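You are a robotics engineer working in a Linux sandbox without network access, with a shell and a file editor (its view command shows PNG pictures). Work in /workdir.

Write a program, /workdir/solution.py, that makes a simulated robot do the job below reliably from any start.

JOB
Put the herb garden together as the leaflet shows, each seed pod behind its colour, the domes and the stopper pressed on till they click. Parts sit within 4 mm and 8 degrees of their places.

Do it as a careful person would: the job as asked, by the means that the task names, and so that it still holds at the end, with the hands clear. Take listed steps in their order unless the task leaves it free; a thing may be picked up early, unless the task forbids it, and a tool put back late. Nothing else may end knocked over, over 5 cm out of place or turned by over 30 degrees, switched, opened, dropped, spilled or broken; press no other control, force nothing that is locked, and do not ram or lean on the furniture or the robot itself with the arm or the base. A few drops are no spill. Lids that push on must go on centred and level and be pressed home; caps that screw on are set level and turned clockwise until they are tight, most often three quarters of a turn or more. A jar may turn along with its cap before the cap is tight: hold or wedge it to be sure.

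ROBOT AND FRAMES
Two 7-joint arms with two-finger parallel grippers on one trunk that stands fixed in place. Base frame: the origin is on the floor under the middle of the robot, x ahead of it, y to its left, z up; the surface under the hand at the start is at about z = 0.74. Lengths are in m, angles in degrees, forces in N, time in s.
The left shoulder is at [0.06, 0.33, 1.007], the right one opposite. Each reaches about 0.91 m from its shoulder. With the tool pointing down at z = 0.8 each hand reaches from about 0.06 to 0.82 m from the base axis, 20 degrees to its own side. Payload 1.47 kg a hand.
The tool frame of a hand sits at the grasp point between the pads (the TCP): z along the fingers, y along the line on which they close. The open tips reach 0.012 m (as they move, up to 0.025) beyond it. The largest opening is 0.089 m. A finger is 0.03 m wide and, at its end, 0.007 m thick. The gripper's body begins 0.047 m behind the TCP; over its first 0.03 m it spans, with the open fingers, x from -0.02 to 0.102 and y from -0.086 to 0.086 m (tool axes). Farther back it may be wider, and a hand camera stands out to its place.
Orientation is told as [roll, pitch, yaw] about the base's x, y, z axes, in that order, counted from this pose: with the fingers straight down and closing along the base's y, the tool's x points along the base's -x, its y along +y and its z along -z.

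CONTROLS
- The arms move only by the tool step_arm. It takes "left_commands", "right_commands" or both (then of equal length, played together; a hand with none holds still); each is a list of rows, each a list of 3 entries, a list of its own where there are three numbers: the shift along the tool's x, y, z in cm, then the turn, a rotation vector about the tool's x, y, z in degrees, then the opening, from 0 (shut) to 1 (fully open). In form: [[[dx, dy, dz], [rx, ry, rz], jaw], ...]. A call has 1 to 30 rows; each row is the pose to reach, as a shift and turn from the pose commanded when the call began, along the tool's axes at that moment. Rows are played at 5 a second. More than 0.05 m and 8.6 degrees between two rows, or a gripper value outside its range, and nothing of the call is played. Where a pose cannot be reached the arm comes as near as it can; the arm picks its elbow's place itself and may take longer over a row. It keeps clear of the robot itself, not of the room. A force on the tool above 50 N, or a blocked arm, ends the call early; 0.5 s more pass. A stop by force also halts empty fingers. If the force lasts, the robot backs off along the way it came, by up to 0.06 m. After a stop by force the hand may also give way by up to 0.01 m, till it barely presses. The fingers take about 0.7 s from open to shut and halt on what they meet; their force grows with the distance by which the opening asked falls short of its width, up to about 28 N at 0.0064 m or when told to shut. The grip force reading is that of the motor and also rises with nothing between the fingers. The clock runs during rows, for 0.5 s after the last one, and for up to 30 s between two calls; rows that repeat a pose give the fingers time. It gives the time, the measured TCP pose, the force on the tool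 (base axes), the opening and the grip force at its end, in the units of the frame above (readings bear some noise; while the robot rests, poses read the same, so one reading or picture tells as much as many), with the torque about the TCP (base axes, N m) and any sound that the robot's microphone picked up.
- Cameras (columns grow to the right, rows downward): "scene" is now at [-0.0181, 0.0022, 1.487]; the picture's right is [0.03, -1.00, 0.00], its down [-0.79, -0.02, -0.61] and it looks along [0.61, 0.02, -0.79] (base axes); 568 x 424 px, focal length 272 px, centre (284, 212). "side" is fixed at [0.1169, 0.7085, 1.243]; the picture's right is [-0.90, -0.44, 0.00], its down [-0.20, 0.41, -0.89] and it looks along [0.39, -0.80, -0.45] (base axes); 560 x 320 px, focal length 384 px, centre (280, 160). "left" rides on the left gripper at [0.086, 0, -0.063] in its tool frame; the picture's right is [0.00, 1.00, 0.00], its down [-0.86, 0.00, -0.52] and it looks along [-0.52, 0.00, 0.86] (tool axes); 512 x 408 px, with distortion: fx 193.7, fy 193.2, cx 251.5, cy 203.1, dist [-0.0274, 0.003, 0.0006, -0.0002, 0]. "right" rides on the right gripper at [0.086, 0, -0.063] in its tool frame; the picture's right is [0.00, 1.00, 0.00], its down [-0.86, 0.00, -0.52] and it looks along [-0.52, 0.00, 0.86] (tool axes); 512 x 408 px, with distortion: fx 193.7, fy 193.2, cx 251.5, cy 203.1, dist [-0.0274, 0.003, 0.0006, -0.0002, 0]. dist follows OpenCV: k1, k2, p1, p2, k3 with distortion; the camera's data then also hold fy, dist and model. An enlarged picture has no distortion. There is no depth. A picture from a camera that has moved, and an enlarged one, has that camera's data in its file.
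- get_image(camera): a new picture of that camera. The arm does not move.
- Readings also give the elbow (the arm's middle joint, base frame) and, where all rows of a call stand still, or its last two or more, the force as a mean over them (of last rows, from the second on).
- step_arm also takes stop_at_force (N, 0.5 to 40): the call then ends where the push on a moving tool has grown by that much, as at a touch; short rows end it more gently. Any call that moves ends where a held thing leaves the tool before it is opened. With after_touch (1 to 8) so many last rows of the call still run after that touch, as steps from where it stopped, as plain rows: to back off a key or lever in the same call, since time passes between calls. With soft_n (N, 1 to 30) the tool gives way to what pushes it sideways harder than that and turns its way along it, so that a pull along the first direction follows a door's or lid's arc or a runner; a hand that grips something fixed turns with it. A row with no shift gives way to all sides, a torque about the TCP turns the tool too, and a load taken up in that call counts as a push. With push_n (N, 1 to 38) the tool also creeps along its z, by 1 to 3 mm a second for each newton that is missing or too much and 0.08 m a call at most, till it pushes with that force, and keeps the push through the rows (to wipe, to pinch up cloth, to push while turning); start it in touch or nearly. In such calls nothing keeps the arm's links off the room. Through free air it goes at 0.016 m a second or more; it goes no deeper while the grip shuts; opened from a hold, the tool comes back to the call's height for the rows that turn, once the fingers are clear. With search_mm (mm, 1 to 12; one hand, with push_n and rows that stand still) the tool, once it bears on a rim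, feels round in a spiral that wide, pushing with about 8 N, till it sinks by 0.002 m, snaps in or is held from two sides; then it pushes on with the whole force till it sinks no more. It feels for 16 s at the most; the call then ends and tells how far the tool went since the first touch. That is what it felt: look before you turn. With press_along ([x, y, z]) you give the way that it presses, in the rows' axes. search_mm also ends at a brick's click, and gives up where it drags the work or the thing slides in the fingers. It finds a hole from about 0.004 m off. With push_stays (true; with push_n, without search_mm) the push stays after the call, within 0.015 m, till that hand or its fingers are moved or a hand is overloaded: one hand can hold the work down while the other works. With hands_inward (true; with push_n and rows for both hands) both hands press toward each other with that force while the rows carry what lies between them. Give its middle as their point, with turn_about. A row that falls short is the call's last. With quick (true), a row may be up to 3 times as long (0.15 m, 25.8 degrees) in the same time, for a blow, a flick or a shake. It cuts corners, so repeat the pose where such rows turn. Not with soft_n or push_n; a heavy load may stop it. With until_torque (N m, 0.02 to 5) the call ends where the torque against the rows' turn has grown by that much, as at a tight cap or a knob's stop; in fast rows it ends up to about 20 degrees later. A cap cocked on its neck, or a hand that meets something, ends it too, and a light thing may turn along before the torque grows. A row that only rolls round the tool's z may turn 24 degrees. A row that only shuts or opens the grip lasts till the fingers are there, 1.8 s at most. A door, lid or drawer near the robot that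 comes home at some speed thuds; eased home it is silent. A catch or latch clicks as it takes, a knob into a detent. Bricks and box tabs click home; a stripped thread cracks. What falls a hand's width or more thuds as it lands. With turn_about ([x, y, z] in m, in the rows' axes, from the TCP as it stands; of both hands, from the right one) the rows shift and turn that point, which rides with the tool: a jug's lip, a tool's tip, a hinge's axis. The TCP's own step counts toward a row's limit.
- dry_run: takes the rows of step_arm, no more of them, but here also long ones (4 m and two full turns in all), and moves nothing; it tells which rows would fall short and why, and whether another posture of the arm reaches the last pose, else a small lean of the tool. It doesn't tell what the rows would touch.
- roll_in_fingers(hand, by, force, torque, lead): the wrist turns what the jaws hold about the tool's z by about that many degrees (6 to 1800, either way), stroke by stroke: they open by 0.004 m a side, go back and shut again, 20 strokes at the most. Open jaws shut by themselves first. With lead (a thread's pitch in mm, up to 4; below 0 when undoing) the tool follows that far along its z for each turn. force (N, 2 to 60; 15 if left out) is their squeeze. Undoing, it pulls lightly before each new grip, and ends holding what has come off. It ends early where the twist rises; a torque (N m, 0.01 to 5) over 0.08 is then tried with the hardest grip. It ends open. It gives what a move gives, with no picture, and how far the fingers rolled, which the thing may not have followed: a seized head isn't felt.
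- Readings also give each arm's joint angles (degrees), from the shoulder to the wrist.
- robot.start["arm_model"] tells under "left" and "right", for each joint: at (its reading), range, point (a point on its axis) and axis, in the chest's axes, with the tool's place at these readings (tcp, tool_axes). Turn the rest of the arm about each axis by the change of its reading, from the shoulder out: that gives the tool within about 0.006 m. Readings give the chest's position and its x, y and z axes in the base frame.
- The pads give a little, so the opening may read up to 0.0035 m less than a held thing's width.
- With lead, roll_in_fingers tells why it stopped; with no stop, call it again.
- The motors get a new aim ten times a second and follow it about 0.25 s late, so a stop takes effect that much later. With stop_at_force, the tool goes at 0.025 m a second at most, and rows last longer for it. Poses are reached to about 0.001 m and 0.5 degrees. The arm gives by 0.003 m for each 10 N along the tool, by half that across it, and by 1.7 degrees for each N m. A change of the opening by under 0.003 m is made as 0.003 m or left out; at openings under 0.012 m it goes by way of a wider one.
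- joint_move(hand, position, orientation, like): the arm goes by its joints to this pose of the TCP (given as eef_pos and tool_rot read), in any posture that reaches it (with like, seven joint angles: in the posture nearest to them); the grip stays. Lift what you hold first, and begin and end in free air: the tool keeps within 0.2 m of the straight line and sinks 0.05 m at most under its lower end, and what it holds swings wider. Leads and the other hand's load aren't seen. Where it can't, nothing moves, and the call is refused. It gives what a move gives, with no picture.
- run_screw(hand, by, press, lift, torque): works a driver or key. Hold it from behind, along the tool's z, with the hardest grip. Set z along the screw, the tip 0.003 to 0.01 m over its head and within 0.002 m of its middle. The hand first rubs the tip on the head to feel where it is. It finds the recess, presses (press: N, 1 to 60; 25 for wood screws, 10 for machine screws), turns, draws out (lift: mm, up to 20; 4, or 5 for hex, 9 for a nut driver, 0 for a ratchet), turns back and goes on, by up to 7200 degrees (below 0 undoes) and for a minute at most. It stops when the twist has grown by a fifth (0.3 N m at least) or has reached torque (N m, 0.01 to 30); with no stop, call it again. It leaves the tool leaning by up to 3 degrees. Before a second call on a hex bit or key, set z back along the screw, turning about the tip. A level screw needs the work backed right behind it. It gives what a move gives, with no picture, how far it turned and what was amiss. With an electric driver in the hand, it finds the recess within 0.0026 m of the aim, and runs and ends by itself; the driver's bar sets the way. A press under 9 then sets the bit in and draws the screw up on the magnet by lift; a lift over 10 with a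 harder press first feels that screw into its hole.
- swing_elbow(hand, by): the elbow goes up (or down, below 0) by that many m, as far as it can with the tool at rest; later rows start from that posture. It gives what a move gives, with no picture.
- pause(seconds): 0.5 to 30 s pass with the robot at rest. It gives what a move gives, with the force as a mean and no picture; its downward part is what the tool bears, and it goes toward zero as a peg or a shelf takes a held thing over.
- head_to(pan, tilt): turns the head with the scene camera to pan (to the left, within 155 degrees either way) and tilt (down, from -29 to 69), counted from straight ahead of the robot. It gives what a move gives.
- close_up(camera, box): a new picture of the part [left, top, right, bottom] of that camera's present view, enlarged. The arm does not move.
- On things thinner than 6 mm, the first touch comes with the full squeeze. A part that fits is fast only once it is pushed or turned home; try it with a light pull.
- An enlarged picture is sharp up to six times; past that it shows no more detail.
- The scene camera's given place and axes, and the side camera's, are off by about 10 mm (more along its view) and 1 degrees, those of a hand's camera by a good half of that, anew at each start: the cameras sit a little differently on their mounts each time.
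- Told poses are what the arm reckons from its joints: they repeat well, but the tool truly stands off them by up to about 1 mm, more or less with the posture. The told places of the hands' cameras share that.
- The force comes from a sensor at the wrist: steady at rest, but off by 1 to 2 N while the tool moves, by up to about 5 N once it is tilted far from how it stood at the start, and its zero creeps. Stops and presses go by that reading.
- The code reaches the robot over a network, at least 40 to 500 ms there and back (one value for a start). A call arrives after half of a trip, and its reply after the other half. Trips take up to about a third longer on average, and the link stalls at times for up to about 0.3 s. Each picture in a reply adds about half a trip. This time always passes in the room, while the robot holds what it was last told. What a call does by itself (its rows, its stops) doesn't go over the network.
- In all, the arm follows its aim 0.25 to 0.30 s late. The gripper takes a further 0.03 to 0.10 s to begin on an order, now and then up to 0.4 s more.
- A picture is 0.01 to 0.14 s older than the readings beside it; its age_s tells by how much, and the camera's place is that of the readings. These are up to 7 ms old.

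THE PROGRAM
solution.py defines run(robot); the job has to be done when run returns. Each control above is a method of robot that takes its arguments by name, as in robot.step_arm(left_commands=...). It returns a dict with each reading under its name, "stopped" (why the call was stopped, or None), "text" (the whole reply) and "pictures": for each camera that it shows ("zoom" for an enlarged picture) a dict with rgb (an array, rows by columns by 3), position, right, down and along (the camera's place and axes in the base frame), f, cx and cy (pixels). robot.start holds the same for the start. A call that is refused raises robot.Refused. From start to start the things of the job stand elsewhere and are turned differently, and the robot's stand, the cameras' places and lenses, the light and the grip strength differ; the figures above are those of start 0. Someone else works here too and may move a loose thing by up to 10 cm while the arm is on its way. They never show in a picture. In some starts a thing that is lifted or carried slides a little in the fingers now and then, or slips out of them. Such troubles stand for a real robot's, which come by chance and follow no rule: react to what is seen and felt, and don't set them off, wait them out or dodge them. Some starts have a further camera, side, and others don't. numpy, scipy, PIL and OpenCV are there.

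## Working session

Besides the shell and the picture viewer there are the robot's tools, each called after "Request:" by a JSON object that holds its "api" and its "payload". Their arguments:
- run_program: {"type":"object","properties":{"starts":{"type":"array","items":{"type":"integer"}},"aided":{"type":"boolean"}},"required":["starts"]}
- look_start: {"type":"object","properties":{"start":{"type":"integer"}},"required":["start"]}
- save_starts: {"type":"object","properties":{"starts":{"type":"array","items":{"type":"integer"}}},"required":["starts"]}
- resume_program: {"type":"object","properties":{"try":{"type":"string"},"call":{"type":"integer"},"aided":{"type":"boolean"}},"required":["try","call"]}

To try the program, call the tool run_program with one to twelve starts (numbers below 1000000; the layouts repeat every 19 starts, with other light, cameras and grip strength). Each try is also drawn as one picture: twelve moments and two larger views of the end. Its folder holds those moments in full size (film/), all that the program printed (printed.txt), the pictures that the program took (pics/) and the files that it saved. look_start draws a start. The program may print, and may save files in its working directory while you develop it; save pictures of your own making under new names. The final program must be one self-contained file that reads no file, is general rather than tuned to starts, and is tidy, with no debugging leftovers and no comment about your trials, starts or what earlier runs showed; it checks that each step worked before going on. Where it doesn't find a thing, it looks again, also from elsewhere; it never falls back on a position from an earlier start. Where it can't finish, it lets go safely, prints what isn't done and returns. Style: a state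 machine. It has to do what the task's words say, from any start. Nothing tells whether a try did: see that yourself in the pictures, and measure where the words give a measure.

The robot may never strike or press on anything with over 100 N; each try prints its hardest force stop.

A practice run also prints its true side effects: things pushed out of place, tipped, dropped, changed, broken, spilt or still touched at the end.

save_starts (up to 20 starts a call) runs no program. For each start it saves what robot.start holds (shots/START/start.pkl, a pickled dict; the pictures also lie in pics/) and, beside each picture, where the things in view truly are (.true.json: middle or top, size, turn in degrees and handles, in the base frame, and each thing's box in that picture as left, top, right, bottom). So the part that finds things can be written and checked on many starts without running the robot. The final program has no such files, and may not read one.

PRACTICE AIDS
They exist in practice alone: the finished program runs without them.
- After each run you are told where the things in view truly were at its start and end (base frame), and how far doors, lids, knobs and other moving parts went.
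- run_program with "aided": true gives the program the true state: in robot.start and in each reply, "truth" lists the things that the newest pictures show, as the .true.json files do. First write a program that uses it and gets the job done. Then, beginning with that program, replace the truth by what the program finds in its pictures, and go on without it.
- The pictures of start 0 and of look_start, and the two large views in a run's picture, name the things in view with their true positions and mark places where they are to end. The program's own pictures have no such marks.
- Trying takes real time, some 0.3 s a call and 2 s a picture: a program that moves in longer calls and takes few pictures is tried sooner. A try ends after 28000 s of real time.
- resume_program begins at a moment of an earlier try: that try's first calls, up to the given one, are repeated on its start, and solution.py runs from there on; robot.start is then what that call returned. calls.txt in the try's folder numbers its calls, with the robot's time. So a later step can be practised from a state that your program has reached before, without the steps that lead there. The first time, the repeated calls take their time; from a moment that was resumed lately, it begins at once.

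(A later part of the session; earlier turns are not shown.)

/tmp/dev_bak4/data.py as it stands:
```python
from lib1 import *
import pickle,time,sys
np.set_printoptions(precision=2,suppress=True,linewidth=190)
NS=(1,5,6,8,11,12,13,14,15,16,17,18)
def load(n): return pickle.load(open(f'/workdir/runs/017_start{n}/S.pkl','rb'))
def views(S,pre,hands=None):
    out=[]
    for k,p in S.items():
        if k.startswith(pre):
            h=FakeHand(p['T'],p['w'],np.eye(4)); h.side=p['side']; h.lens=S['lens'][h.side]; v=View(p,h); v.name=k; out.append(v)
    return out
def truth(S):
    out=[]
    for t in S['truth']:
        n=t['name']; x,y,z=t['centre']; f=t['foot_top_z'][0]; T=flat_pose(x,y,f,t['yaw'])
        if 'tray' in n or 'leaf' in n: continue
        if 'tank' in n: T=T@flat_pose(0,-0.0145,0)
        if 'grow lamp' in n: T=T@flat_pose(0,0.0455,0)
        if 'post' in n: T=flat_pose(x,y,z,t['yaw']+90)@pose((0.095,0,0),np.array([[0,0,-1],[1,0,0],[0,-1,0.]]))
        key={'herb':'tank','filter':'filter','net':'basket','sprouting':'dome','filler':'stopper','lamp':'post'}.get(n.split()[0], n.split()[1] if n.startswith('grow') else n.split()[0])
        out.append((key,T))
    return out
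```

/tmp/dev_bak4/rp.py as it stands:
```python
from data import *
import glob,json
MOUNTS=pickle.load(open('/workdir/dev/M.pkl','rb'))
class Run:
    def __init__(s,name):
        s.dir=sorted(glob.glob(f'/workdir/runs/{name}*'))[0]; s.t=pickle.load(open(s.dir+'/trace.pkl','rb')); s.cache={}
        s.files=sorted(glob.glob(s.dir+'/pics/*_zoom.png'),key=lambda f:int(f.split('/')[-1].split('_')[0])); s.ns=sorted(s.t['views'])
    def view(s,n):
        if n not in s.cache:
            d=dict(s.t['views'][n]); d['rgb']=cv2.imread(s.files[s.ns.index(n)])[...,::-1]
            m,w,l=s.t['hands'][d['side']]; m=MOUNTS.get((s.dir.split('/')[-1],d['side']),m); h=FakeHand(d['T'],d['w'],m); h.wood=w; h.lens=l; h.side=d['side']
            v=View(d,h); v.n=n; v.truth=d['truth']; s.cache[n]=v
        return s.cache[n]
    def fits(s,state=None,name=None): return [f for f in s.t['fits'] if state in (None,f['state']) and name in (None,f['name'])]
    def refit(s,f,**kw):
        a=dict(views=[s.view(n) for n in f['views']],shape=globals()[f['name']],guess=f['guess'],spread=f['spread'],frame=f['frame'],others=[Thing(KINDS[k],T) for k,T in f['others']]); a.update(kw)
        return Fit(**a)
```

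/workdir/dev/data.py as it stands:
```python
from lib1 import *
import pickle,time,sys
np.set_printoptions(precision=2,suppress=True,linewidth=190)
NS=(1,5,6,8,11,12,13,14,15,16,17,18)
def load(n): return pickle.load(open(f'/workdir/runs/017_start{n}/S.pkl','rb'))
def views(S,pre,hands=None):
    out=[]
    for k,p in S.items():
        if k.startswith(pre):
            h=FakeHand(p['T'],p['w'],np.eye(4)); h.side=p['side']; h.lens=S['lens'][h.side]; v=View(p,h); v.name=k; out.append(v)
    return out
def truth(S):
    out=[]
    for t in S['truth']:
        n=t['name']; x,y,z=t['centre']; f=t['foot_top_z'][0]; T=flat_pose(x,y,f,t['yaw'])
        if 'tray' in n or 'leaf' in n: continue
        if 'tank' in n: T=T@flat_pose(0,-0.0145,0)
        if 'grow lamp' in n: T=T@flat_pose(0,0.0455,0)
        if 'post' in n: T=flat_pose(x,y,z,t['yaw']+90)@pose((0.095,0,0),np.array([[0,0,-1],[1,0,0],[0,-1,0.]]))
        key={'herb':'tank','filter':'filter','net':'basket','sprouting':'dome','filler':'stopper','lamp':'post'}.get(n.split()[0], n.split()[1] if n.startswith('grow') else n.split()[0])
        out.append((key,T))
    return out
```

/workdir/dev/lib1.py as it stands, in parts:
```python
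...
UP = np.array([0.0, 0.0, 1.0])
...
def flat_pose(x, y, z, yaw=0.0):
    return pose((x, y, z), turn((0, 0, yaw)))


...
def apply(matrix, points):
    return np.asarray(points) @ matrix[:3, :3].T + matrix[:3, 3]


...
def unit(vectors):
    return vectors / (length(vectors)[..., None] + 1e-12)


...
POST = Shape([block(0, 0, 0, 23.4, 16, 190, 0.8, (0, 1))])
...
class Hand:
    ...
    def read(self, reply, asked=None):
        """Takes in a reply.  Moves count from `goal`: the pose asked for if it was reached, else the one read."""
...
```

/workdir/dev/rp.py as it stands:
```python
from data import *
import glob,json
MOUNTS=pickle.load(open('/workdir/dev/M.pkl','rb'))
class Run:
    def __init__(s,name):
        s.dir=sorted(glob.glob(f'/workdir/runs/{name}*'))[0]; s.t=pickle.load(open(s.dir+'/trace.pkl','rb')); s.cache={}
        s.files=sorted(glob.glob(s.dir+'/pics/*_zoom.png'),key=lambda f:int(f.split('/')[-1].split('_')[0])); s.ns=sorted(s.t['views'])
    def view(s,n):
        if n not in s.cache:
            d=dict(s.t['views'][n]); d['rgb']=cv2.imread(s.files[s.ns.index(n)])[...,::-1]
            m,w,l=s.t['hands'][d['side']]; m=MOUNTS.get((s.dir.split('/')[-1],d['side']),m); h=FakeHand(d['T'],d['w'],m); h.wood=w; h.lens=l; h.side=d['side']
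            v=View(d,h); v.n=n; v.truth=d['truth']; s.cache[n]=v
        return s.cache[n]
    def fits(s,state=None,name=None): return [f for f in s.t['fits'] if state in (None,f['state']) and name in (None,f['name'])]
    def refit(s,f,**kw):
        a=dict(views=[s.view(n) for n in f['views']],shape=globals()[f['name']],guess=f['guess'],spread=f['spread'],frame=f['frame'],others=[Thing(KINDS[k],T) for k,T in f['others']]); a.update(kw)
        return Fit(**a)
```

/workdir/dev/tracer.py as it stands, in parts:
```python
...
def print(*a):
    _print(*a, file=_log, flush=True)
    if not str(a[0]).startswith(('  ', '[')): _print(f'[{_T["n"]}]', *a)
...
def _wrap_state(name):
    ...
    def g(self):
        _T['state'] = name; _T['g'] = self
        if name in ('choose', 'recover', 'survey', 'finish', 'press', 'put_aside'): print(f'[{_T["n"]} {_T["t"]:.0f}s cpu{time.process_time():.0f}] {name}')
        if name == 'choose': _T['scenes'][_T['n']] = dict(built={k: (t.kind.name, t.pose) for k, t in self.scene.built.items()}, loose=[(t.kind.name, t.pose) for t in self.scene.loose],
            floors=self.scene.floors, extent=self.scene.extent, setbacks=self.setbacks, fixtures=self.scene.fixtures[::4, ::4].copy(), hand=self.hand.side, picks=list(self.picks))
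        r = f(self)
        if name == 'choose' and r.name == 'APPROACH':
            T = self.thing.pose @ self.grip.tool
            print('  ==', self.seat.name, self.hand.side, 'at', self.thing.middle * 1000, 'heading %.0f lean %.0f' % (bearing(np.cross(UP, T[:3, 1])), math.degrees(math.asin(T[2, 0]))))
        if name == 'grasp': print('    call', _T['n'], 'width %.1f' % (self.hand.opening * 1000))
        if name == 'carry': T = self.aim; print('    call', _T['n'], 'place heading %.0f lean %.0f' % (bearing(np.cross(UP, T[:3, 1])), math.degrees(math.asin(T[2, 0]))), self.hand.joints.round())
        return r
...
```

Request:
{"api": "run_program", "payload": {"starts": [14,25,32,27,20,31,34,30], "aided": true}}

```text
start 14: the program ran to its end; ended at 1013 s after 548 calls; force stops 0; side effects: none; picture: runs/026_start14/film.png
truly, at the start (base frame, m): herb garden tank middle [0.665, 0.029, 0.775], turned -162.0 degrees; filter cartridge middle [0.735, 0.431, 0.77], turned -87.0 degrees; grow deck middle [0.63, 0.292, 0.76], turned 3.0 degrees; net basket middle [0.508, 0.418, 0.766], turned -87.0 degrees; basil seed pod middle [0.491, -0.283, 0.772], turned -94.0 degrees; net basket middle [0.584, 0.423, 0.766], turned -87.0 degrees; chive seed pod middle [0.499, -0.158, 0.772], turned -94.0 degrees; net basket middle [0.66, 0.427, 0.766], turned -87.0 degrees; thyme seed pod middle [0.495, -0.22, 0.772], turned -94.0 degrees; lamp post middle [0.607, -0.373, 0.752], turned -94.0 degrees; grow lamp middle [0.643, -0.284, 0.761], turned 176.0 degrees; sprouting dome middle [0.743, -0.172, 0.761], turned -94.0 degrees; sprouting dome middle [0.666, -0.166, 0.761], turned -94.0 degrees; sprouting dome middle [0.576, -0.16, 0.761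], turned -94.0 degrees; filler stopper middle [0.559, -0.315, 0.755], turned -94.0 degrees; brown parts tray middle [0.627, 0.347, 0.747], turned -87.0 degrees
truly, at the end (base frame, m): herb garden tank middle [0.671, 0.022, 0.775], turned -164.0 degrees; filter cartridge middle [0.71, 0.023, 0.774], turned -160.0 degrees; grow deck middle [0.667, 0.034, 0.818], turned -163.0 degrees; net basket middle [0.591, 0.022, 0.804], turned -131.0 degrees; basil seed pod middle [0.734, 0.065, 0.814], turned -62.0 degrees; net basket middle [0.663, 0.043, 0.804], turned -130.0 degrees; chive seed pod middle [0.663, 0.042, 0.814], turned -78.0 degrees; net basket middle [0.735, 0.065, 0.804], turned -115.0 degrees; thyme seed pod middle [0.591, 0.021, 0.814], turned -78.0 degrees; lamp post middle [0.688, -0.035, 0.865], turned -164.0 degrees; grow lamp middle [0.675, 0.01, 0.948], turned -164.0 degrees; sprouting dome middle [0.663, 0.043, 0.834], turned 13.0 degrees; sprouting dome middle [0.591, 0.022, 0.834], turned -76.0 degrees; sprouting dome middle [0.735, 0.065, 0.834], turned -75.0 degrees; filler stopper middle [0.568, -0.028, 0.817], turned -94.0 degrees
[367] refused joint_move it found no way there; nothing moved
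[381] post: the part does not go in
[401] post: the part does not go in
[413] post: the part does not go in
[448] post: the part does not go in
[468] post: the part does not go in
[485] post: the part does not go in
[500] post: the part does not go in
[545] The herb garden is put together.

start 25: the program ran to its end; ended at 754 s after 423 calls; force stops 0; side effects: none; picture: runs/026_start25/film.png
truly, at the start (base frame, m): herb garden tank middle [0.546, -0.108, 0.775], turned -12.0 degrees; filter cartridge middle [0.634, 0.275, 0.77], turned -90.0 degrees; grow deck middle [0.521, 0.143, 0.76], turned 0.0 degrees; net basket middle [0.407, 0.276, 0.766], turned -90.0 degrees; basil seed pod middle [0.387, -0.413, 0.772], turned -88.0 degrees; net basket middle [0.483, 0.276, 0.766], turned -90.0 degrees; chive seed pod middle [0.383, -0.288, 0.772], turned -88.0 degrees; net basket middle [0.559, 0.275, 0.766], turned -90.0 degrees; thyme seed pod middle [0.385, -0.35, 0.772], turned -88.0 degrees; lamp post middle [0.511, -0.492, 0.752], turned -88.0 degrees; grow lamp middle [0.538, -0.4, 0.761], turned -178.0 degrees; sprouting dome middle [0.627, -0.278, 0.761], turned -88.0 degrees; sprouting dome middle [0.55, -0.28, 0.761], turned -88.0 degrees; sprouting dome middle [0.46, -0.283, 0.761], turned -88.0 degrees; filler stopper middle [0.458, -0.439, 0.755], turned -88.0 degrees; brown parts tray middle [0.522, 0.198, 0.747], turned -90.0 degrees
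truly, at the end (base frame, m): herb garden tank middle [0.556, -0.106, 0.775], turned -12.0 degrees; filter cartridge middle [0.522, -0.091, 0.773], turned -129.0 degrees; grow deck middle [0.553, -0.12, 0.818], turned -12.0 degrees; net basket middle [0.623, -0.145, 0.804], turned -132.0 degrees; basil seed pod middle [0.476, -0.114, 0.814], turned -40.0 degrees; net basket middle [0.476, -0.114, 0.804], turned -117.0 degrees; chive seed pod middle [0.55, -0.13, 0.814], turned -10.0 degrees; net basket middle [0.55, -0.13, 0.804], turned -133.0 degrees; thyme seed pod middle [0.623, -0.145, 0.814], turned -44.0 degrees; lamp post middle [0.568, -0.049, 0.865], turned 168.0 degrees; grow lamp middle [0.559, -0.094, 0.948], turned -12.0 degrees; sprouting dome middle [0.623, -0.145, 0.834], turned -70.0 degrees; sprouting dome middle [0.55, -0.13, 0.834], turned -60.0 degrees; sprouting dome middle [0.476, -0.114, 0.834], turned -70.0 degrees; filler stopper middle [0.669, -0.112, 0.817], turned -100.0 degrees; brown parts tray middle [0.508, -0.38, 0.747], turned -88.0 degrees
[73] filter: the fingers met something on their way down
[375] post: there is no clear way for the right hand
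[375] post: there is no clear way for the right hand
[421] The herb garden is put together.

start 32: the program ran to its end; ended at 1151 s after 592 calls; force stops 0; side effects: none; picture: runs/026_start32/film.png
truly, at the start (base frame, m): herb garden tank middle [0.523, -0.053, 0.775], turned 35.0 degrees; filter cartridge middle [0.648, 0.331, 0.77], turned -89.0 degrees; grow deck middle [0.537, 0.197, 0.76], turned 1.0 degrees; net basket middle [0.421, 0.329, 0.766], turned -89.0 degrees; basil seed pod middle [0.401, -0.403, 0.772], turned -88.0 degrees; net basket middle [0.497, 0.329, 0.766], turned -89.0 degrees; chive seed pod middle [0.396, -0.278, 0.772], turned -88.0 degrees; net basket middle [0.573, 0.33, 0.766], turned -89.0 degrees; thyme seed pod middle [0.398, -0.34, 0.772], turned -88.0 degrees; lamp post middle [0.526, -0.48, 0.752], turned -88.0 degrees; grow lamp middle [0.552, -0.388, 0.761], turned -178.0 degrees; sprouting dome middle [0.64, -0.265, 0.761], turned -88.0 degrees; sprouting dome middle [0.563, -0.268, 0.761], turned -88.0 degrees; sprouting dome middle [0.473, -0.272, 0.761], turned -88.0 degrees; filler stopper middle [0.472, -0.428, 0.755], turned -88.0 degrees; brown parts tray middle [0.521, -0.368, 0.747], turned -88.0 degrees
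truly, at the end (base frame, m): herb garden tank middle [0.504, -0.02, 0.775], turned 31.0 degrees; filter cartridge middle [0.468, -0.033, 0.773], turned -149.0 degrees; grow deck middle [0.511, -0.031, 0.818], turned 30.0 degrees; net basket middle [0.58, -0.001, 0.804], turned -138.0 degrees; basil seed pod middle [0.451, -0.077, 0.814], turned -76.0 degrees; net basket middle [0.515, -0.04, 0.804], turned -131.0 degrees; chive seed pod middle [0.516, -0.04, 0.814], turned -40.0 degrees; net basket middle [0.451, -0.077, 0.804], turned -156.0 degrees; thyme seed pod middle [0.58, 0.0, 0.814], turned -61.0 degrees; lamp post middle [0.474, 0.03, 0.865], turned 31.0 degrees; grow lamp middle [0.497, -0.01, 0.948], turned 31.0 degrees; sprouting dome middle [0.58, -0.001, 0.834], turned -77.0 degrees; sprouting dome middle [0.451, -0.077, 0.834], turned -84.0 degrees; sprouting dome middle [0.515, -0.04, 0.834], turned -69.0 degrees; filler stopper middle [0.592, 0.052, 0.817], turned -88.0 degrees; brown parts tray middle [0.521, -0.369, 0.747], turned -88.0 degrees
[373] post: the part does not go in
[388] post: the part does not go in
[407] post: the part does not go in
[419] post: the part does not go in
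[436] post: the part does not go in
[451] post: the part does not go in
[451] post: the place is out of reach with this hold
[527] post: the part does not go in
[550] post: the part does not go in
[590] The herb garden is put together.

start 27: the program ran to its end; ended at 889 s after 580 calls; force stops 0; side effects: none; picture: runs/026_start27/film.png
truly, at the start (base frame, m): herb garden tank middle [0.559, -0.004, 0.775], turned 173.0 degrees; filter cartridge middle [0.643, 0.341, 0.77], turned -88.0 degrees; grow deck middle [0.536, 0.204, 0.76], turned 2.0 degrees; net basket middle [0.416, 0.333, 0.766], turned -88.0 degrees; basil seed pod middle [0.412, -0.446, 0.772], turned -82.0 degrees; net basket middle [0.492, 0.335, 0.766], turned -88.0 degrees; chive seed pod middle [0.395, -0.322, 0.772], turned -82.0 degrees; net basket middle [0.568, 0.338, 0.766], turned -88.0 degrees; thyme seed pod middle [0.404, -0.383, 0.772], turned -82.0 degrees; lamp post middle [0.544, -0.51, 0.752], turned -82.0 degrees; grow lamp middle [0.562, -0.416, 0.761], turned -172.0 degrees; sprouting dome middle [0.643, -0.277, 0.761], turned 104.0 degrees; sprouting dome middle [0.56, -0.296, 0.761], turned -82.0 degrees; sprouting dome middle [0.471, -0.308, 0.761], turned -82.0 degrees; filler stopper middle [0.485, -0.464, 0.755], turned -82.0 degrees; brown parts tray middle [0.534, 0.259, 0.747], turned -88.0 degrees
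truly, at the end (base frame, m): herb garden tank middle [0.571, 0.038, 0.775], turned 178.0 degrees; filter cartridge middle [0.608, 0.028, 0.773], turned 0.0 degrees; grow deck middle [0.57, 0.051, 0.818], turned 178.0 degrees; net basket middle [0.496, 0.063, 0.804], turned -119.0 degrees; basil seed pod middle [0.645, 0.06, 0.814], turned 38.0 degrees; net basket middle [0.571, 0.061, 0.804], turned -154.0 degrees; chive seed pod middle [0.571, 0.061, 0.814], turned -122.0 degrees; net basket middle [0.646, 0.059, 0.804], turned -108.0 degrees; thyme seed pod middle [0.496, 0.064, 0.814], turned -18.0 degrees; lamp post middle [0.569, -0.021, 0.865], turned -2.0 degrees; grow lamp middle [0.57, 0.025, 0.948], turned 178.0 degrees; sprouting dome middle [0.571, 0.061, 0.834], turned 129.0 degrees; sprouting dome middle [0.646, 0.059, 0.834], turned -37.0 degrees; sprouting dome middle [0.496, 0.063, 0.834], turned -37.0 degrees; filler stopper middle [0.458, 0.023, 0.817], turned -98.0 degrees; brown parts tray middle [0.529, -0.399, 0.747], turned -82.0 degrees
[362] refused joint_move it found no way there; nothing moved
[374] post: the part does not go in
[388] post: the part does not go in
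[405] post: the part does not go in
[419] post: the part does not go in
[433] post: the part does not go in
[433] post: the place is out of reach with this hold
[486] refused joint_move it found no way there; nothing moved
[518] lamp: the post is not where it was
[521] lamp: the post is not where it was
[576] The herb garden is put together.

start 20: the program ran to its end; ended at 1625 s after 1038 calls; force stops 0; side effects: none; picture: runs/026_start20/film.png
truly, at the start (base frame, m): herb garden tank middle [0.504, 0.152, 0.775], turned 22.0 degrees; filter cartridge middle [0.649, 0.527, 0.77], turned -88.0 degrees; grow deck middle [0.541, 0.39, 0.76], turned 2.0 degrees; net basket middle [0.422, 0.519, 0.766], turned -88.0 degrees; basil seed pod middle [0.411, -0.224, 0.772], turned -85.0 degrees; net basket middle [0.498, 0.522, 0.766], turned -88.0 degrees; chive seed pod middle [0.4, -0.099, 0.772], turned -85.0 degrees; net basket middle [0.574, 0.524, 0.766], turned -88.0 degrees; thyme seed pod middle [0.406, -0.161, 0.772], turned -85.0 degrees; lamp post middle [0.54, -0.294, 0.752], turned -85.0 degrees; grow lamp middle [0.562, -0.201, 0.761], turned -175.0 degrees; sprouting dome middle [0.643, -0.074, 0.761], turned -85.0 degrees; sprouting dome middle [0.566, -0.081, 0.761], turned -85.0 degrees; sprouting dome middle [0.476, -0.089, 0.761], turned -85.0 degrees; filler stopper middle [0.483, -0.245, 0.755], turned -85.0 degrees; brown parts tray middle [0.53, -0.183, 0.747], turned -85.0 degrees
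truly, at the end (base frame, m): herb garden tank middle [0.507, 0.154, 0.775], turned 21.0 degrees; filter cartridge middle [0.471, 0.148, 0.773], turned -142.0 degrees; grow deck middle [0.512, 0.141, 0.818], turned 22.0 degrees; net basket middle [0.515, 0.132, 0.804], turned -142.0 degrees; basil seed pod middle [0.446, 0.105, 0.814], turned -63.0 degrees; net basket middle [0.446, 0.104, 0.804], turned -142.0 degrees; chive seed pod middle [0.515, 0.133, 0.814], turned -63.0 degrees; net basket middle [0.585, 0.159, 0.804], turned -127.0 degrees; thyme seed pod middle [0.586, 0.159, 0.814], turned -48.0 degrees; lamp post middle [0.544, -0.298, 0.752], turned -86.0 degrees; grow lamp middle [0.562, -0.201, 0.761], turned -175.0 degrees; sprouting dome middle [0.585, 0.159, 0.834], turned -63.0 degrees; sprouting dome middle [0.515, 0.132, 0.834], turned -63.0 degrees; sprouting dome middle [0.446, 0.104, 0.834], turned -63.0 degrees; filler stopper middle [0.605, 0.211, 0.817], turned -77.0 degrees; brown parts tray middle [0.539, 0.445, 0.747], turned -88.0 degrees
[310] stopper: the place is out of reach with this hold
[310] stopper: the place is out of reach with this hold
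[375] refused joint_move it found no way there; nothing moved
[381] post: the fingers met something on their way down
[402] post: the fingers met something on their way down
[435] post: the fingers met something on their way down
[470] post: the fingers met something on their way down
[517] post: the fingers met something on their way down
[564] post: the fingers met something on their way down
[611] post: the fingers met something on their way down
[658] post: the fingers met something on their way down
[705] post: the fingers met something on their way down
[752] post: the fingers met something on their way down
[799] post: the fingers met something on their way down
[846] post: the fingers met something on their way down
[893] post: the fingers met something on their way down
[940] post: the fingers met something on their way down
[987] post: the fingers met something on their way down
[1034] post: the fingers met something on their way down
[1034] Not done: post, lamp

start 31: the program ran to its end; ended at 698 s after 433 calls; force stops 0; side effects: none; picture: runs/026_start31/film.png
truly, at the start (base frame, m): herb garden tank middle [0.522, 0.006, 0.775], turned 9.0 degrees; filter cartridge middle [0.634, 0.384, 0.77], turned -87.0 degrees; grow deck middle [0.528, 0.246, 0.76], turned 3.0 degrees; net basket middle [0.407, 0.373, 0.766], turned -87.0 degrees; basil seed pod middle [0.384, -0.291, 0.772], turned -90.0 degrees; net basket middle [0.483, 0.377, 0.766], turned -87.0 degrees; chive seed pod middle [0.384, -0.166, 0.772], turned -90.0 degrees; net basket middle [0.559, 0.38, 0.766], turned -87.0 degrees; thyme seed pod middle [0.384, -0.228, 0.772], turned -90.0 degrees; lamp post middle [0.506, -0.373, 0.752], turned -90.0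 degrees; grow lamp middle [0.536, -0.282, 0.761], turned 180.0 degrees; sprouting dome middle [0.628, -0.164, 0.761], turned -90.0 degrees; sprouting dome middle [0.551, -0.163, 0.761], turned -90.0 degrees; sprouting dome middle [0.461, -0.163, 0.761], turned -90.0 degrees; filler stopper middle [0.454, -0.319, 0.755], turned -90.0 degrees; brown parts tray middle [0.506, -0.261, 0.747], turned -90.0 degrees
truly, at the end (base frame, m): herb garden tank middle [0.528, 0.007, 0.775], turned 9.0 degrees; filter cartridge middle [0.49, 0.009, 0.773], turned 179.0 degrees; grow deck middle [0.53, -0.007, 0.818], turned 9.0 degrees; net basket middle [0.605, -0.004, 0.804], turned -124.0 degrees; basil seed pod middle [0.457, -0.029, 0.814], turned -80.0 degrees; net basket middle [0.531, -0.018, 0.804], turned -138.0 degrees; chive seed pod middle [0.531, -0.019, 0.814], turned -66.0 degrees; net basket middle [0.457, -0.028, 0.804], turned -92.0 degrees; thyme seed pod middle [0.605, -0.005, 0.814], turned -66.0 degrees; lamp post middle [0.519, 0.065, 0.865], turned -171.0 degrees; grow lamp middle [0.526, 0.019, 0.949], turned 9.0 degrees; sprouting dome middle [0.531, -0.018, 0.834], turned -51.0 degrees; sprouting dome middle [0.605, -0.004, 0.834], turned -82.0 degrees; sprouting dome middle [0.457, -0.028, 0.834], turned -81.0 degrees; filler stopper middle [0.635, 0.042, 0.817], turned -112.0 degrees; brown parts tray middle [0.526, 0.301, 0.747], turned -87.0 degrees
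[67] filter: the part is not where it was
[431] The herb garden is put together.

start 34: the program ran to its end; ended at 903 s after 611 calls; force stops 0; side effects: none; picture: runs/026_start34/film.png
truly, at the start (base frame, m): herb garden tank middle [0.602, -0.02, 0.775], turned 17.0 degrees; filter cartridge middle [0.682, 0.427, 0.77], turned -86.0 degrees; grow deck middle [0.579, 0.288, 0.76], turned 4.0 degrees; net basket middle [0.456, 0.413, 0.766], turned -86.0 degrees; basil seed pod middle [0.47, -0.329, 0.772], turned -88.0 degrees; net basket middle [0.531, 0.418, 0.766], turned -86.0 degrees; chive seed pod middle [0.466, -0.204, 0.772], turned -88.0 degrees; net basket middle [0.607, 0.423, 0.766], turned -86.0 degrees; thyme seed pod middle [0.468, -0.266, 0.772], turned -88.0 degrees; lamp post middle [0.595, -0.407, 0.752], turned -88.0 degrees; grow lamp middle [0.622, -0.315, 0.761], turned -178.0 degrees; sprouting dome middle [0.728, -0.209, 0.761], turned 76.0 degrees; sprouting dome middle [0.614, -0.19, 0.761], turned -115.0 degrees; sprouting dome middle [0.528, -0.218, 0.761], turned 78.0 degrees; filler stopper middle [0.541, -0.355, 0.755], turned -88.0 degrees; brown parts tray middle [0.591, -0.295, 0.747], turned -88.0 degrees
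truly, at the end (base frame, m): herb garden tank middle [0.604, -0.019, 0.775], turned 18.0 degrees; filter cartridge middle [0.567, -0.023, 0.773], turned -158.0 degrees; grow deck middle [0.608, -0.032, 0.818], turned 18.0 degrees; net basket middle [0.539, -0.065, 0.804], turned -144.0 degrees; basil seed pod middle [0.539, -0.064, 0.814], turned -70.0 degrees; net basket middle [0.682, -0.02, 0.804], turned -137.0 degrees; chive seed pod middle [0.61, -0.041, 0.814], turned -55.0 degrees; net basket middle [0.61, -0.042, 0.804], turned -128.0 degrees; thyme seed pod middle [0.681, -0.02, 0.814], turned -70.0 degrees; lamp post middle [0.586, 0.037, 0.865], turned -162.0 degrees; grow lamp middle [0.6, -0.008, 0.948], turned 18.0 degrees; sprouting dome middle [0.682, -0.02, 0.834], turned 78.0 degrees; sprouting dome middle [0.539, -0.065, 0.834], turned -98.0 degrees; sprouting dome middle [0.61, -0.042, 0.834], turned 97.0 degrees; filler stopper middle [0.705, 0.031, 0.817], turned -100.0 degrees; brown parts tray middle [0.575, 0.342, 0.747], turned -86.0 degrees
[166] thyme basket: the fingers did not close on the part
[385] refused joint_move it found no way there; nothing moved
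[385] refused joint_move it found no way there; nothing moved
[385] refused joint_move it found no way there; nothing moved
[407] post: the part does not go in
[423] post: the part does not go in
[437] post: the part does not go in
[451] post: the part does not go in
[463] post: the part does not go in
[480] post: the part does not go in
[494] post: the part does not go in
[513] post: the part does not go in
[606] The herb garden is put together.

start 30: the program ran to its end; ended at 1168 s after 637 calls; force stops 0; side effects: none; picture: runs/026_start30/film.png
truly, at the start (base frame, m): herb garden tank middle [0.508, 0.042, 0.775], turned 142.0 degrees; filter cartridge middle [0.619, 0.428, 0.77], turned -88.0 degrees; grow deck middle [0.511, 0.292, 0.76], turned 2.0 degrees; net basket middle [0.392, 0.421, 0.766], turned -88.0 degrees; basil seed pod middle [0.406, -0.306, 0.772], turned -90.0 degrees; net basket middle [0.468, 0.424, 0.766], turned -88.0 degrees; chive seed pod middle [0.405, -0.181, 0.772], turned -90.0 degrees; net basket middle [0.544, 0.426, 0.766], turned -88.0 degrees; thyme seed pod middle [0.405, -0.243, 0.772], turned -90.0 degrees; lamp post middle [0.528, -0.388, 0.752], turned -90.0 degrees; grow lamp middle [0.558, -0.296, 0.761], turned -180.0 degrees; sprouting dome middle [0.649, -0.177, 0.761], turned -90.0 degrees; sprouting dome middle [0.572, -0.177, 0.761], turned -90.0 degrees; sprouting dome middle [0.463, -0.181, 0.761], turned -24.0 degrees; filler stopper middle [0.476, -0.334, 0.755], turned -90.0 degrees; brown parts tray middle [0.528, -0.276, 0.747], turned -90.0 degrees
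truly, at the end (base frame, m): herb garden tank middle [0.508, 0.042, 0.775], turned 142.0 degrees; filter cartridge middle [0.51, 0.098, 0.773], turned -140.0 degrees; grow deck middle [0.511, 0.292, 0.76], turned 2.0 degrees; net basket middle [0.392, 0.421, 0.766], turned -88.0 degrees; basil seed pod middle [0.406, -0.306, 0.772], turned -90.0 degrees; net basket middle [0.468, 0.424, 0.766], turned -88.0 degrees; chive seed pod middle [0.405, -0.181, 0.772], turned -90.0 degrees; net basket middle [0.544, 0.426, 0.766], turned -88.0 degrees; thyme seed pod middle [0.405, -0.243, 0.772], turned -90.0 degrees; lamp post middle [0.528, -0.388, 0.752], turned -90.0 degrees; grow lamp middle [0.558, -0.296, 0.761], turned -180.0 degrees; sprouting dome middle [0.649, -0.177, 0.761], turned -90.0 degrees; sprouting dome middle [0.572, -0.177, 0.761], turned -90.0 degrees; sprouting dome middle [0.463, -0.181, 0.761], turned -24.0 degrees; filler stopper middle [0.476, -0.334, 0.755], turned -90.0 degrees; brown parts tray middle [0.51, 0.347, 0.747], turned -88.0 degrees
[69] filter: the part is not where it was
[107] filter: the tank is not where it was
[116] filter: the tank is not where it was
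[177] filter: the tank is not where it was
[188] filter: the tank is not where it was
[249] filter: the tank is not where it was
[291] deck: the tank is not where it was
[298] deck: the tank is not where it was
[347] deck: the tank is not where it was
[354] deck: the tank is not where it was
[415] deck: the tank is not where it was
[422] deck: the tank is not where it was
[487] deck: the tank is not where it was
[496] deck: the tank is not where it was
[557] deck: the tank is not where it was
[566] deck: the tank is not where it was
[629] deck: the tank is not where it was
[629] Not done: deck, basil basket, chive basket, thyme basket, basil pod, chive pod, thyme pod, basil dome, chive dome, thyme dome, stopper, post, lamp
```

```bash
cd /workdir/dev; cat > e18.py <<'EOF'
# post insertions: last align fit of each try vs truth, and what the touch found
from rp import *
import re
np.set_printoptions(precision=1,suppress=True,linewidth=200)
for name in sys.argv[1:]:
    R=Run(name); log=open(R.dir+'/log.txt').read().split('\n'); print(name)
    F=R.t['fits']
    for i,l in enumerate(log):
        m=re.match(r'\s+(\d+) insert\s+lower',l)
        if not m or 'align' not in log[i-1] or 'TANK' not in log[i-1] or 'POST' not in log[i-2]: continue
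        n=int(log[i-1].split()[0]); fs=[f for f in F if f['n']==n]; p=fs[0] if fs[0]['q']*1.1>=fs[1]['q'] else fs[1]; t=fs[2]
        V=R.t['views'][n]; T=V['T']; ah=unit(T[:3,0]*(1,1,0)); A=np.array([ah,np.cross(UP,ah),UP])
        tr={x['name']:x for x in V['truth']}; tp=tr.get('lamp post'); tt=tr.get('herb garden tank')
        sock=apply(flat_pose(*tt['centre'],tt['yaw']),(0,0.073-0.0145,0.035)) if tt else np.zeros(3)
        ep=A@(apply(p['pose'],POST.middle)-tp['centre'])*1000; es=A@(apply(t['pose'],(0,0.073,0.07))-sock)*1000
        seq=[]
        for k in log[i:i+14]:
            if 'insert' not in k: break
            seq.append('%.1f'%(float(k.split('->')[1].split()[0])-7) if 'lower' in k else 'p'+k.split('moved')[1].split(']')[0].replace(' ',',').replace(',,',',').replace('[,','[')+']')
        print(' ',n,'lean %.0f'%math.degrees(math.asin(T[2,0])),'post err',ep,'tilt',tp['tilt'],'T' if p is fs[1] else '','sock err',es,'q%.2f %.2f'%(p['q'],t['q']),*seq)
EOF
python3 e18.py 026_start14 026_start25 026_start32 026_start27 026_start31 026_start34 025_start7
```

```text
026_start14
  376 lean -51 post err [ 0.6 -0.8  3.9] tilt 1  sock err [-0.9 -0.3 -0.9] q0.79 0.86 44.7 p[0.5,-0.8,-0.1]
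  390 lean -52 post err [-5.4 -1.1 -1.6] tilt 1  sock err [-0.6 -0.  -1. ] q0.76 0.51 36.2 p[0.2,-0.4,-16.,] 20.1 p[-0.3,0.3,-1.5] 18.5 p[0.8,0.,-0.4]
  408 lean -51 post err [-5.5 -0.9 -0.5] tilt 2  sock err [-0.  -0.5 -1. ] q0.74 0.47 21.8 p[-0.1,-0.1,-0.6]
  422 lean -53 post err [-4.7  0.4  1.7] tilt 3  sock err [-0.7 -0.3 -1. ] q0.80 0.53 39.6 p[-0.1,,0.4,-13.,] 26.2 p[-0.1,0.2,-2.,] 23.6 p[-0.9,-0.2,-1.9] 21.3 p[-0.5,0.2,-2.6] 17.9 p[-0.2,-0.1,-2.4] 15.4 p[-0.9,-0.1,-8.1] 6.5 p[-0.2,0.4,-2.9]
  459 lean -55 post err [-5.   0.2  1.8] tilt 3  sock err [-1.   0.3 -1. ] q0.78 0.53 40.5 p[0.2,,0.4,-14.5] 25.8 p[-0.2,-0.3,-0.8]
  477 lean -55 post err [-5.7 -0.8 -1.5] tilt 1  sock err [-0.1 -0.1 -1.1] q0.80 0.55 28.9 p[0.2,-0.1,-8.8] 19.6 p[-0.1,-0.6,-0.8]
  492 lean -55 post err [-5.8 -0.7 -2.3] tilt 2  sock err [-0.6 -0.3 -0.8] q0.77 0.48 36.0 p[0.3,,0.,-12.3] 23.3 p[0.1,0.2,-0.7]
  509 lean -54 post err [-5.3 -0.9 -1.7] tilt 2  sock err [-0.6 -1.2 -1.1] q0.80 0.52 30.9 p[0.4,-0.1,-12.4] 17.6 p[0.,,0.,-8.1] 7.7 p[-0.2,0.,-6.5]
026_start25
  393 lean -54 post err [-1.1  0.4 -0.9] tilt 1  sock err [-1.7  0.8 -0.1] q0.79 0.76 -0.8
026_start32
  368 lean -62 post err [ 0.9 -0.5  2.5] tilt 1  sock err [ 0.9 -0.3 -0.6] q0.86 0.60 43.3 p[-0.2,0.1,-0.1]
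  380 lean -64 post err [-2.8 -1.   2.7] tilt 4  sock err [ 2.7 -0.3 -0.3] q0.74 0.59 41.1 p[0.1,-0.6,-11.4] 29.6 p[-0.2,0.5,-0.4]
  399 lean -64 post err [-3.3 -1.3  2.1] tilt 3  sock err [ 1.1 -0.3 -0.6] q0.80 0.64 39.3 p[0.3,0.,-8.4] 29.6 p[0.1,0.,-0.3]
  414 lean -64 post err [-3.5 -1.3  1. ] tilt 3  sock err [ 2.3 -0.7 -0.5] q0.78 0.56 27.7 p[-0.1,-0.1,-0.5]
  430 lean -66 post err [-3.3 -1.   2.9] tilt 4  sock err [ 0.8 -0.7 -0.7] q0.73 0.73 43.2 p[-0.4,-0.2,-0.6]
  443 lean -68 post err [-7.6  0.2  1.8] tilt 6  sock err [ 3.  -0.8 -0. ] q0.67 0.62 40.0 p[-0.6,0.7,-6.4] 33.6 p[-0.1,0.4,0.,]
  516 lean -61 post err [ 1.1 -1.1  2.9] tilt 1  sock err [ 2.4 -1.1 -0.8] q0.85 0.54 41.4 p[0.2,,1.1,-22.9] 11.8 p[0.1,-0.1,-8.1] 3.7 p[0.1,0.1,0.,]
  536 lean -62 post err [ 0.4 -0.5  3.3] tilt 1  sock err [ 1.3 -1.2 -0.5] q0.85 0.60 40.8 p[-0.4,-0.1,-24.9] 14.9 p[0.9,-0.1,-4.4] 8.6 p[-0.2,-0.2,-4.9] 3.7 p[-0.3,0.2,-0.1]
  559 lean -63 post err [ 0.9 -0.8  3. ] tilt 1  sock err [ 0.1 -1.  -0.7] q0.78 0.75 41.7 p[-0.3,,0.4,-20.7] 3.6 p[-0.4,0.6,-0.1]
026_start27
  369 lean -60 post err [ 1.1 -0.3  3.5] tilt 3 T sock err [ 1.  -0.3 -0.5] q0.83 0.65 43.7 p[-0.2,-0.3,-0.1]
  383 lean -62 post err [-3.3 -0.4  2.8] tilt 4  sock err [ 1.5 -0.  -0.6] q0.77 0.65 42.8 p[-0.3,-0.6,0.1]
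  399 lean -64 post err [-7.4 -1.   1.7] tilt 7  sock err [ 1.4  0.1 -0.7] q0.71 0.57 41.8 p[0.2,-0.4,-0.1]
  414 lean -66 post err [-10.1  -1.2   3. ] tilt 9  sock err [ 1.8  0.  -0.5] q0.65 0.64 42.0 p[-0.4,-0.2,-0.4]
  428 lean -68 post err [-12.7  -0.3  -2.5] tilt 11  sock err [ 1.5 -0.1 -0.6] q0.61 0.58 35.6 p[-0.7,-0.5,0.,]
  496 lean -44 post err [-0.8  0.8 -0.4] tilt 1  sock err [-3.4  0.1 -0.4] q0.84 0.74 5.5 p[0.,,0.3,-4.8]
026_start31
  390 lean -53 post err [-0.2 -1.5 -1.2] tilt 2  sock err [-3.  -1.6 -0.9] q0.83 0.87 23.5 p[1.5,-0.7,-7.2] 12.3 p[0.3,-0.1,-10.,]
026_start34
  396 lean -45 post err [ 0.9 -0.2  2.8] tilt 0  sock err [-3.5 -0.7 -1.3] q0.88 0.90 42.2 p[0.1,-0.7,-23.1] 19.0 p[-0.5,-0.2,-15.1] 3.9 p[1.,-0.4,-0.2]
  418 lean -47 post err [1.2 0.1 3.8] tilt 1  sock err [-3.3 -0.6 -1.1] q0.86 0.86 44.5 p[1.2,-0.8,-0.4]
  432 lean -50 post err [-1.9  0.1  3.8] tilt 3  sock err [-3.4 -0.6 -0.8] q0.83 0.87 44.1 p[-0.3,-1.,-0.2]
  446 lean -50 post err [-8.3  0.9 -1.7] tilt 3  sock err [-3.1 -0.7 -0.7] q0.86 0.81 27.1 p[-0.8,-0.7,-0.2]
  458 lean -50 post err [-8.4  0.2 -2. ] tilt 3  sock err [-2.9 -0.4 -1. ] q0.82 0.83 28.7 p[0.2,-0.9,-1.,]
  472 lean -50 post err [-8.4  0.2 -1.5] tilt 3  sock err [-3.  -1.5 -0.9] q0.86 0.79 36.7 p[0.3,0.1,-8.6] 28.0 p[0.,,0.1,-0.3]
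  489 lean -50 post err [-7.5  0.5 -1.2] tilt 3  sock err [-3.7  0.  -1.1] q0.85 0.87 29.2 p[-0.1,-0.5,-0.2]
  505 lean -50 post err [-7.8  0.2 -0.1] tilt 4  sock err [-3.6 -0.5 -1. ] q0.80 0.86 38.9 p[0.5,-0.5,-11.,] 27.8 p[0.3,0.5,-0.2]
  575 lean -45 post err [0.7 0.  1.6] tilt 0  sock err [-3.1  0.3 -0.9] q0.82 0.87 40.8 p[-0.2,-0.3,-22.8] 5.7 p[0.,-0.5,-2.9]
025_start7
  360 lean -45 post err [-0.1 -0.3  0. ] tilt 0  sock err [ 1.7 -0.1 -0.8] q0.83 0.45 0.6
```

```bash
cd /workdir; ls; wc -l dev/*.py; ls runs | tail -30
```

```text
__pycache__
dev
ov.py
ov.txt
pics
runs
shots
solution.py
start0
    37 dev/arm0.py
    37 dev/base0.py
    21 dev/c1.py
  1557 dev/core.py
    22 dev/data.py
    17 dev/dbg.py
     0 dev/dbg1.py
    16 dev/e1.py
    14 dev/e10.py
     6 dev/e11.py
     6 dev/e12.py
    11 dev/e13.py
    22 dev/e14.py
    12 dev/e15.py
    21 dev/e16.py
    14 dev/e17.py
    20 dev/e18.py
    16 dev/e2.py
    10 dev/e3.py
    45 dev/e4.py
    15 dev/e5.py
    16 dev/e6.py
    30 dev/e7.py
    11 dev/e8.py
    18 dev/e9.py
     5 dev/ed.py
    30 dev/g1.py
    62 dev/kin.py
   211 dev/lib0.py
  1574 dev/lib1.py
     8 dev/m1.py
    11 dev/m2.py
    10 dev/m3.py
    14 dev/m4.py
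    10 dev/m5.py
    17 dev/m6.py
    24 dev/m7.py
    27 dev/m8.py
    46 dev/meas.py
    12 dev/mont.py
    91 dev/p1_geom.py
   102 dev/p2_shape.py
    64 dev/p2b_parts.py
   153 dev/p2c_kinds.py
   194 dev/p3_vision.py
   164 dev/p3b_find.py
   100 dev/p4_hand.py
   125 dev/p5_plan.py
    78 dev/p5b_scene.py
   424 dev/p6_machine.py
    21 dev/r1.py
    11 dev/r2.py
    37 dev/r3.py
    31 dev/r4.py
    24 dev/r5.py
    33 dev/r6.py
    36 dev/r7.py
    17 dev/rp.py
     6 dev/t.py
    25 dev/t1.py
    13 dev/t_cal.py
    28 dev/t_det.py
    27 dev/t_det2.py
    16 dev/t_find.py
    12 dev/t_lab.py
    10 dev/t_mask.py
    22 dev/t_plan.py
    16 dev/t_reach.py
    10 dev/t_reach14.py
    13 dev/t_reach14b.py
    21 dev/t_terr.py
    87 dev/tracer.py
    33 dev/vw0.py
    65 dev/x1.py
    18 dev/x2.py
  6182 total
021_start14
021_start2
021_start3
021_start4
021_start5
021_start6
022_start2
023_start10
023_start11
023_start12
023_start13
023_start15
023_start16
023_start17
023_start18
023_start33
023_start7
023_start8
023_start9
024_start7
025_start14
025_start7
026_start14
026_start20
026_start25
026_start27
026_start30
026_start31
026_start32
026_start34
```

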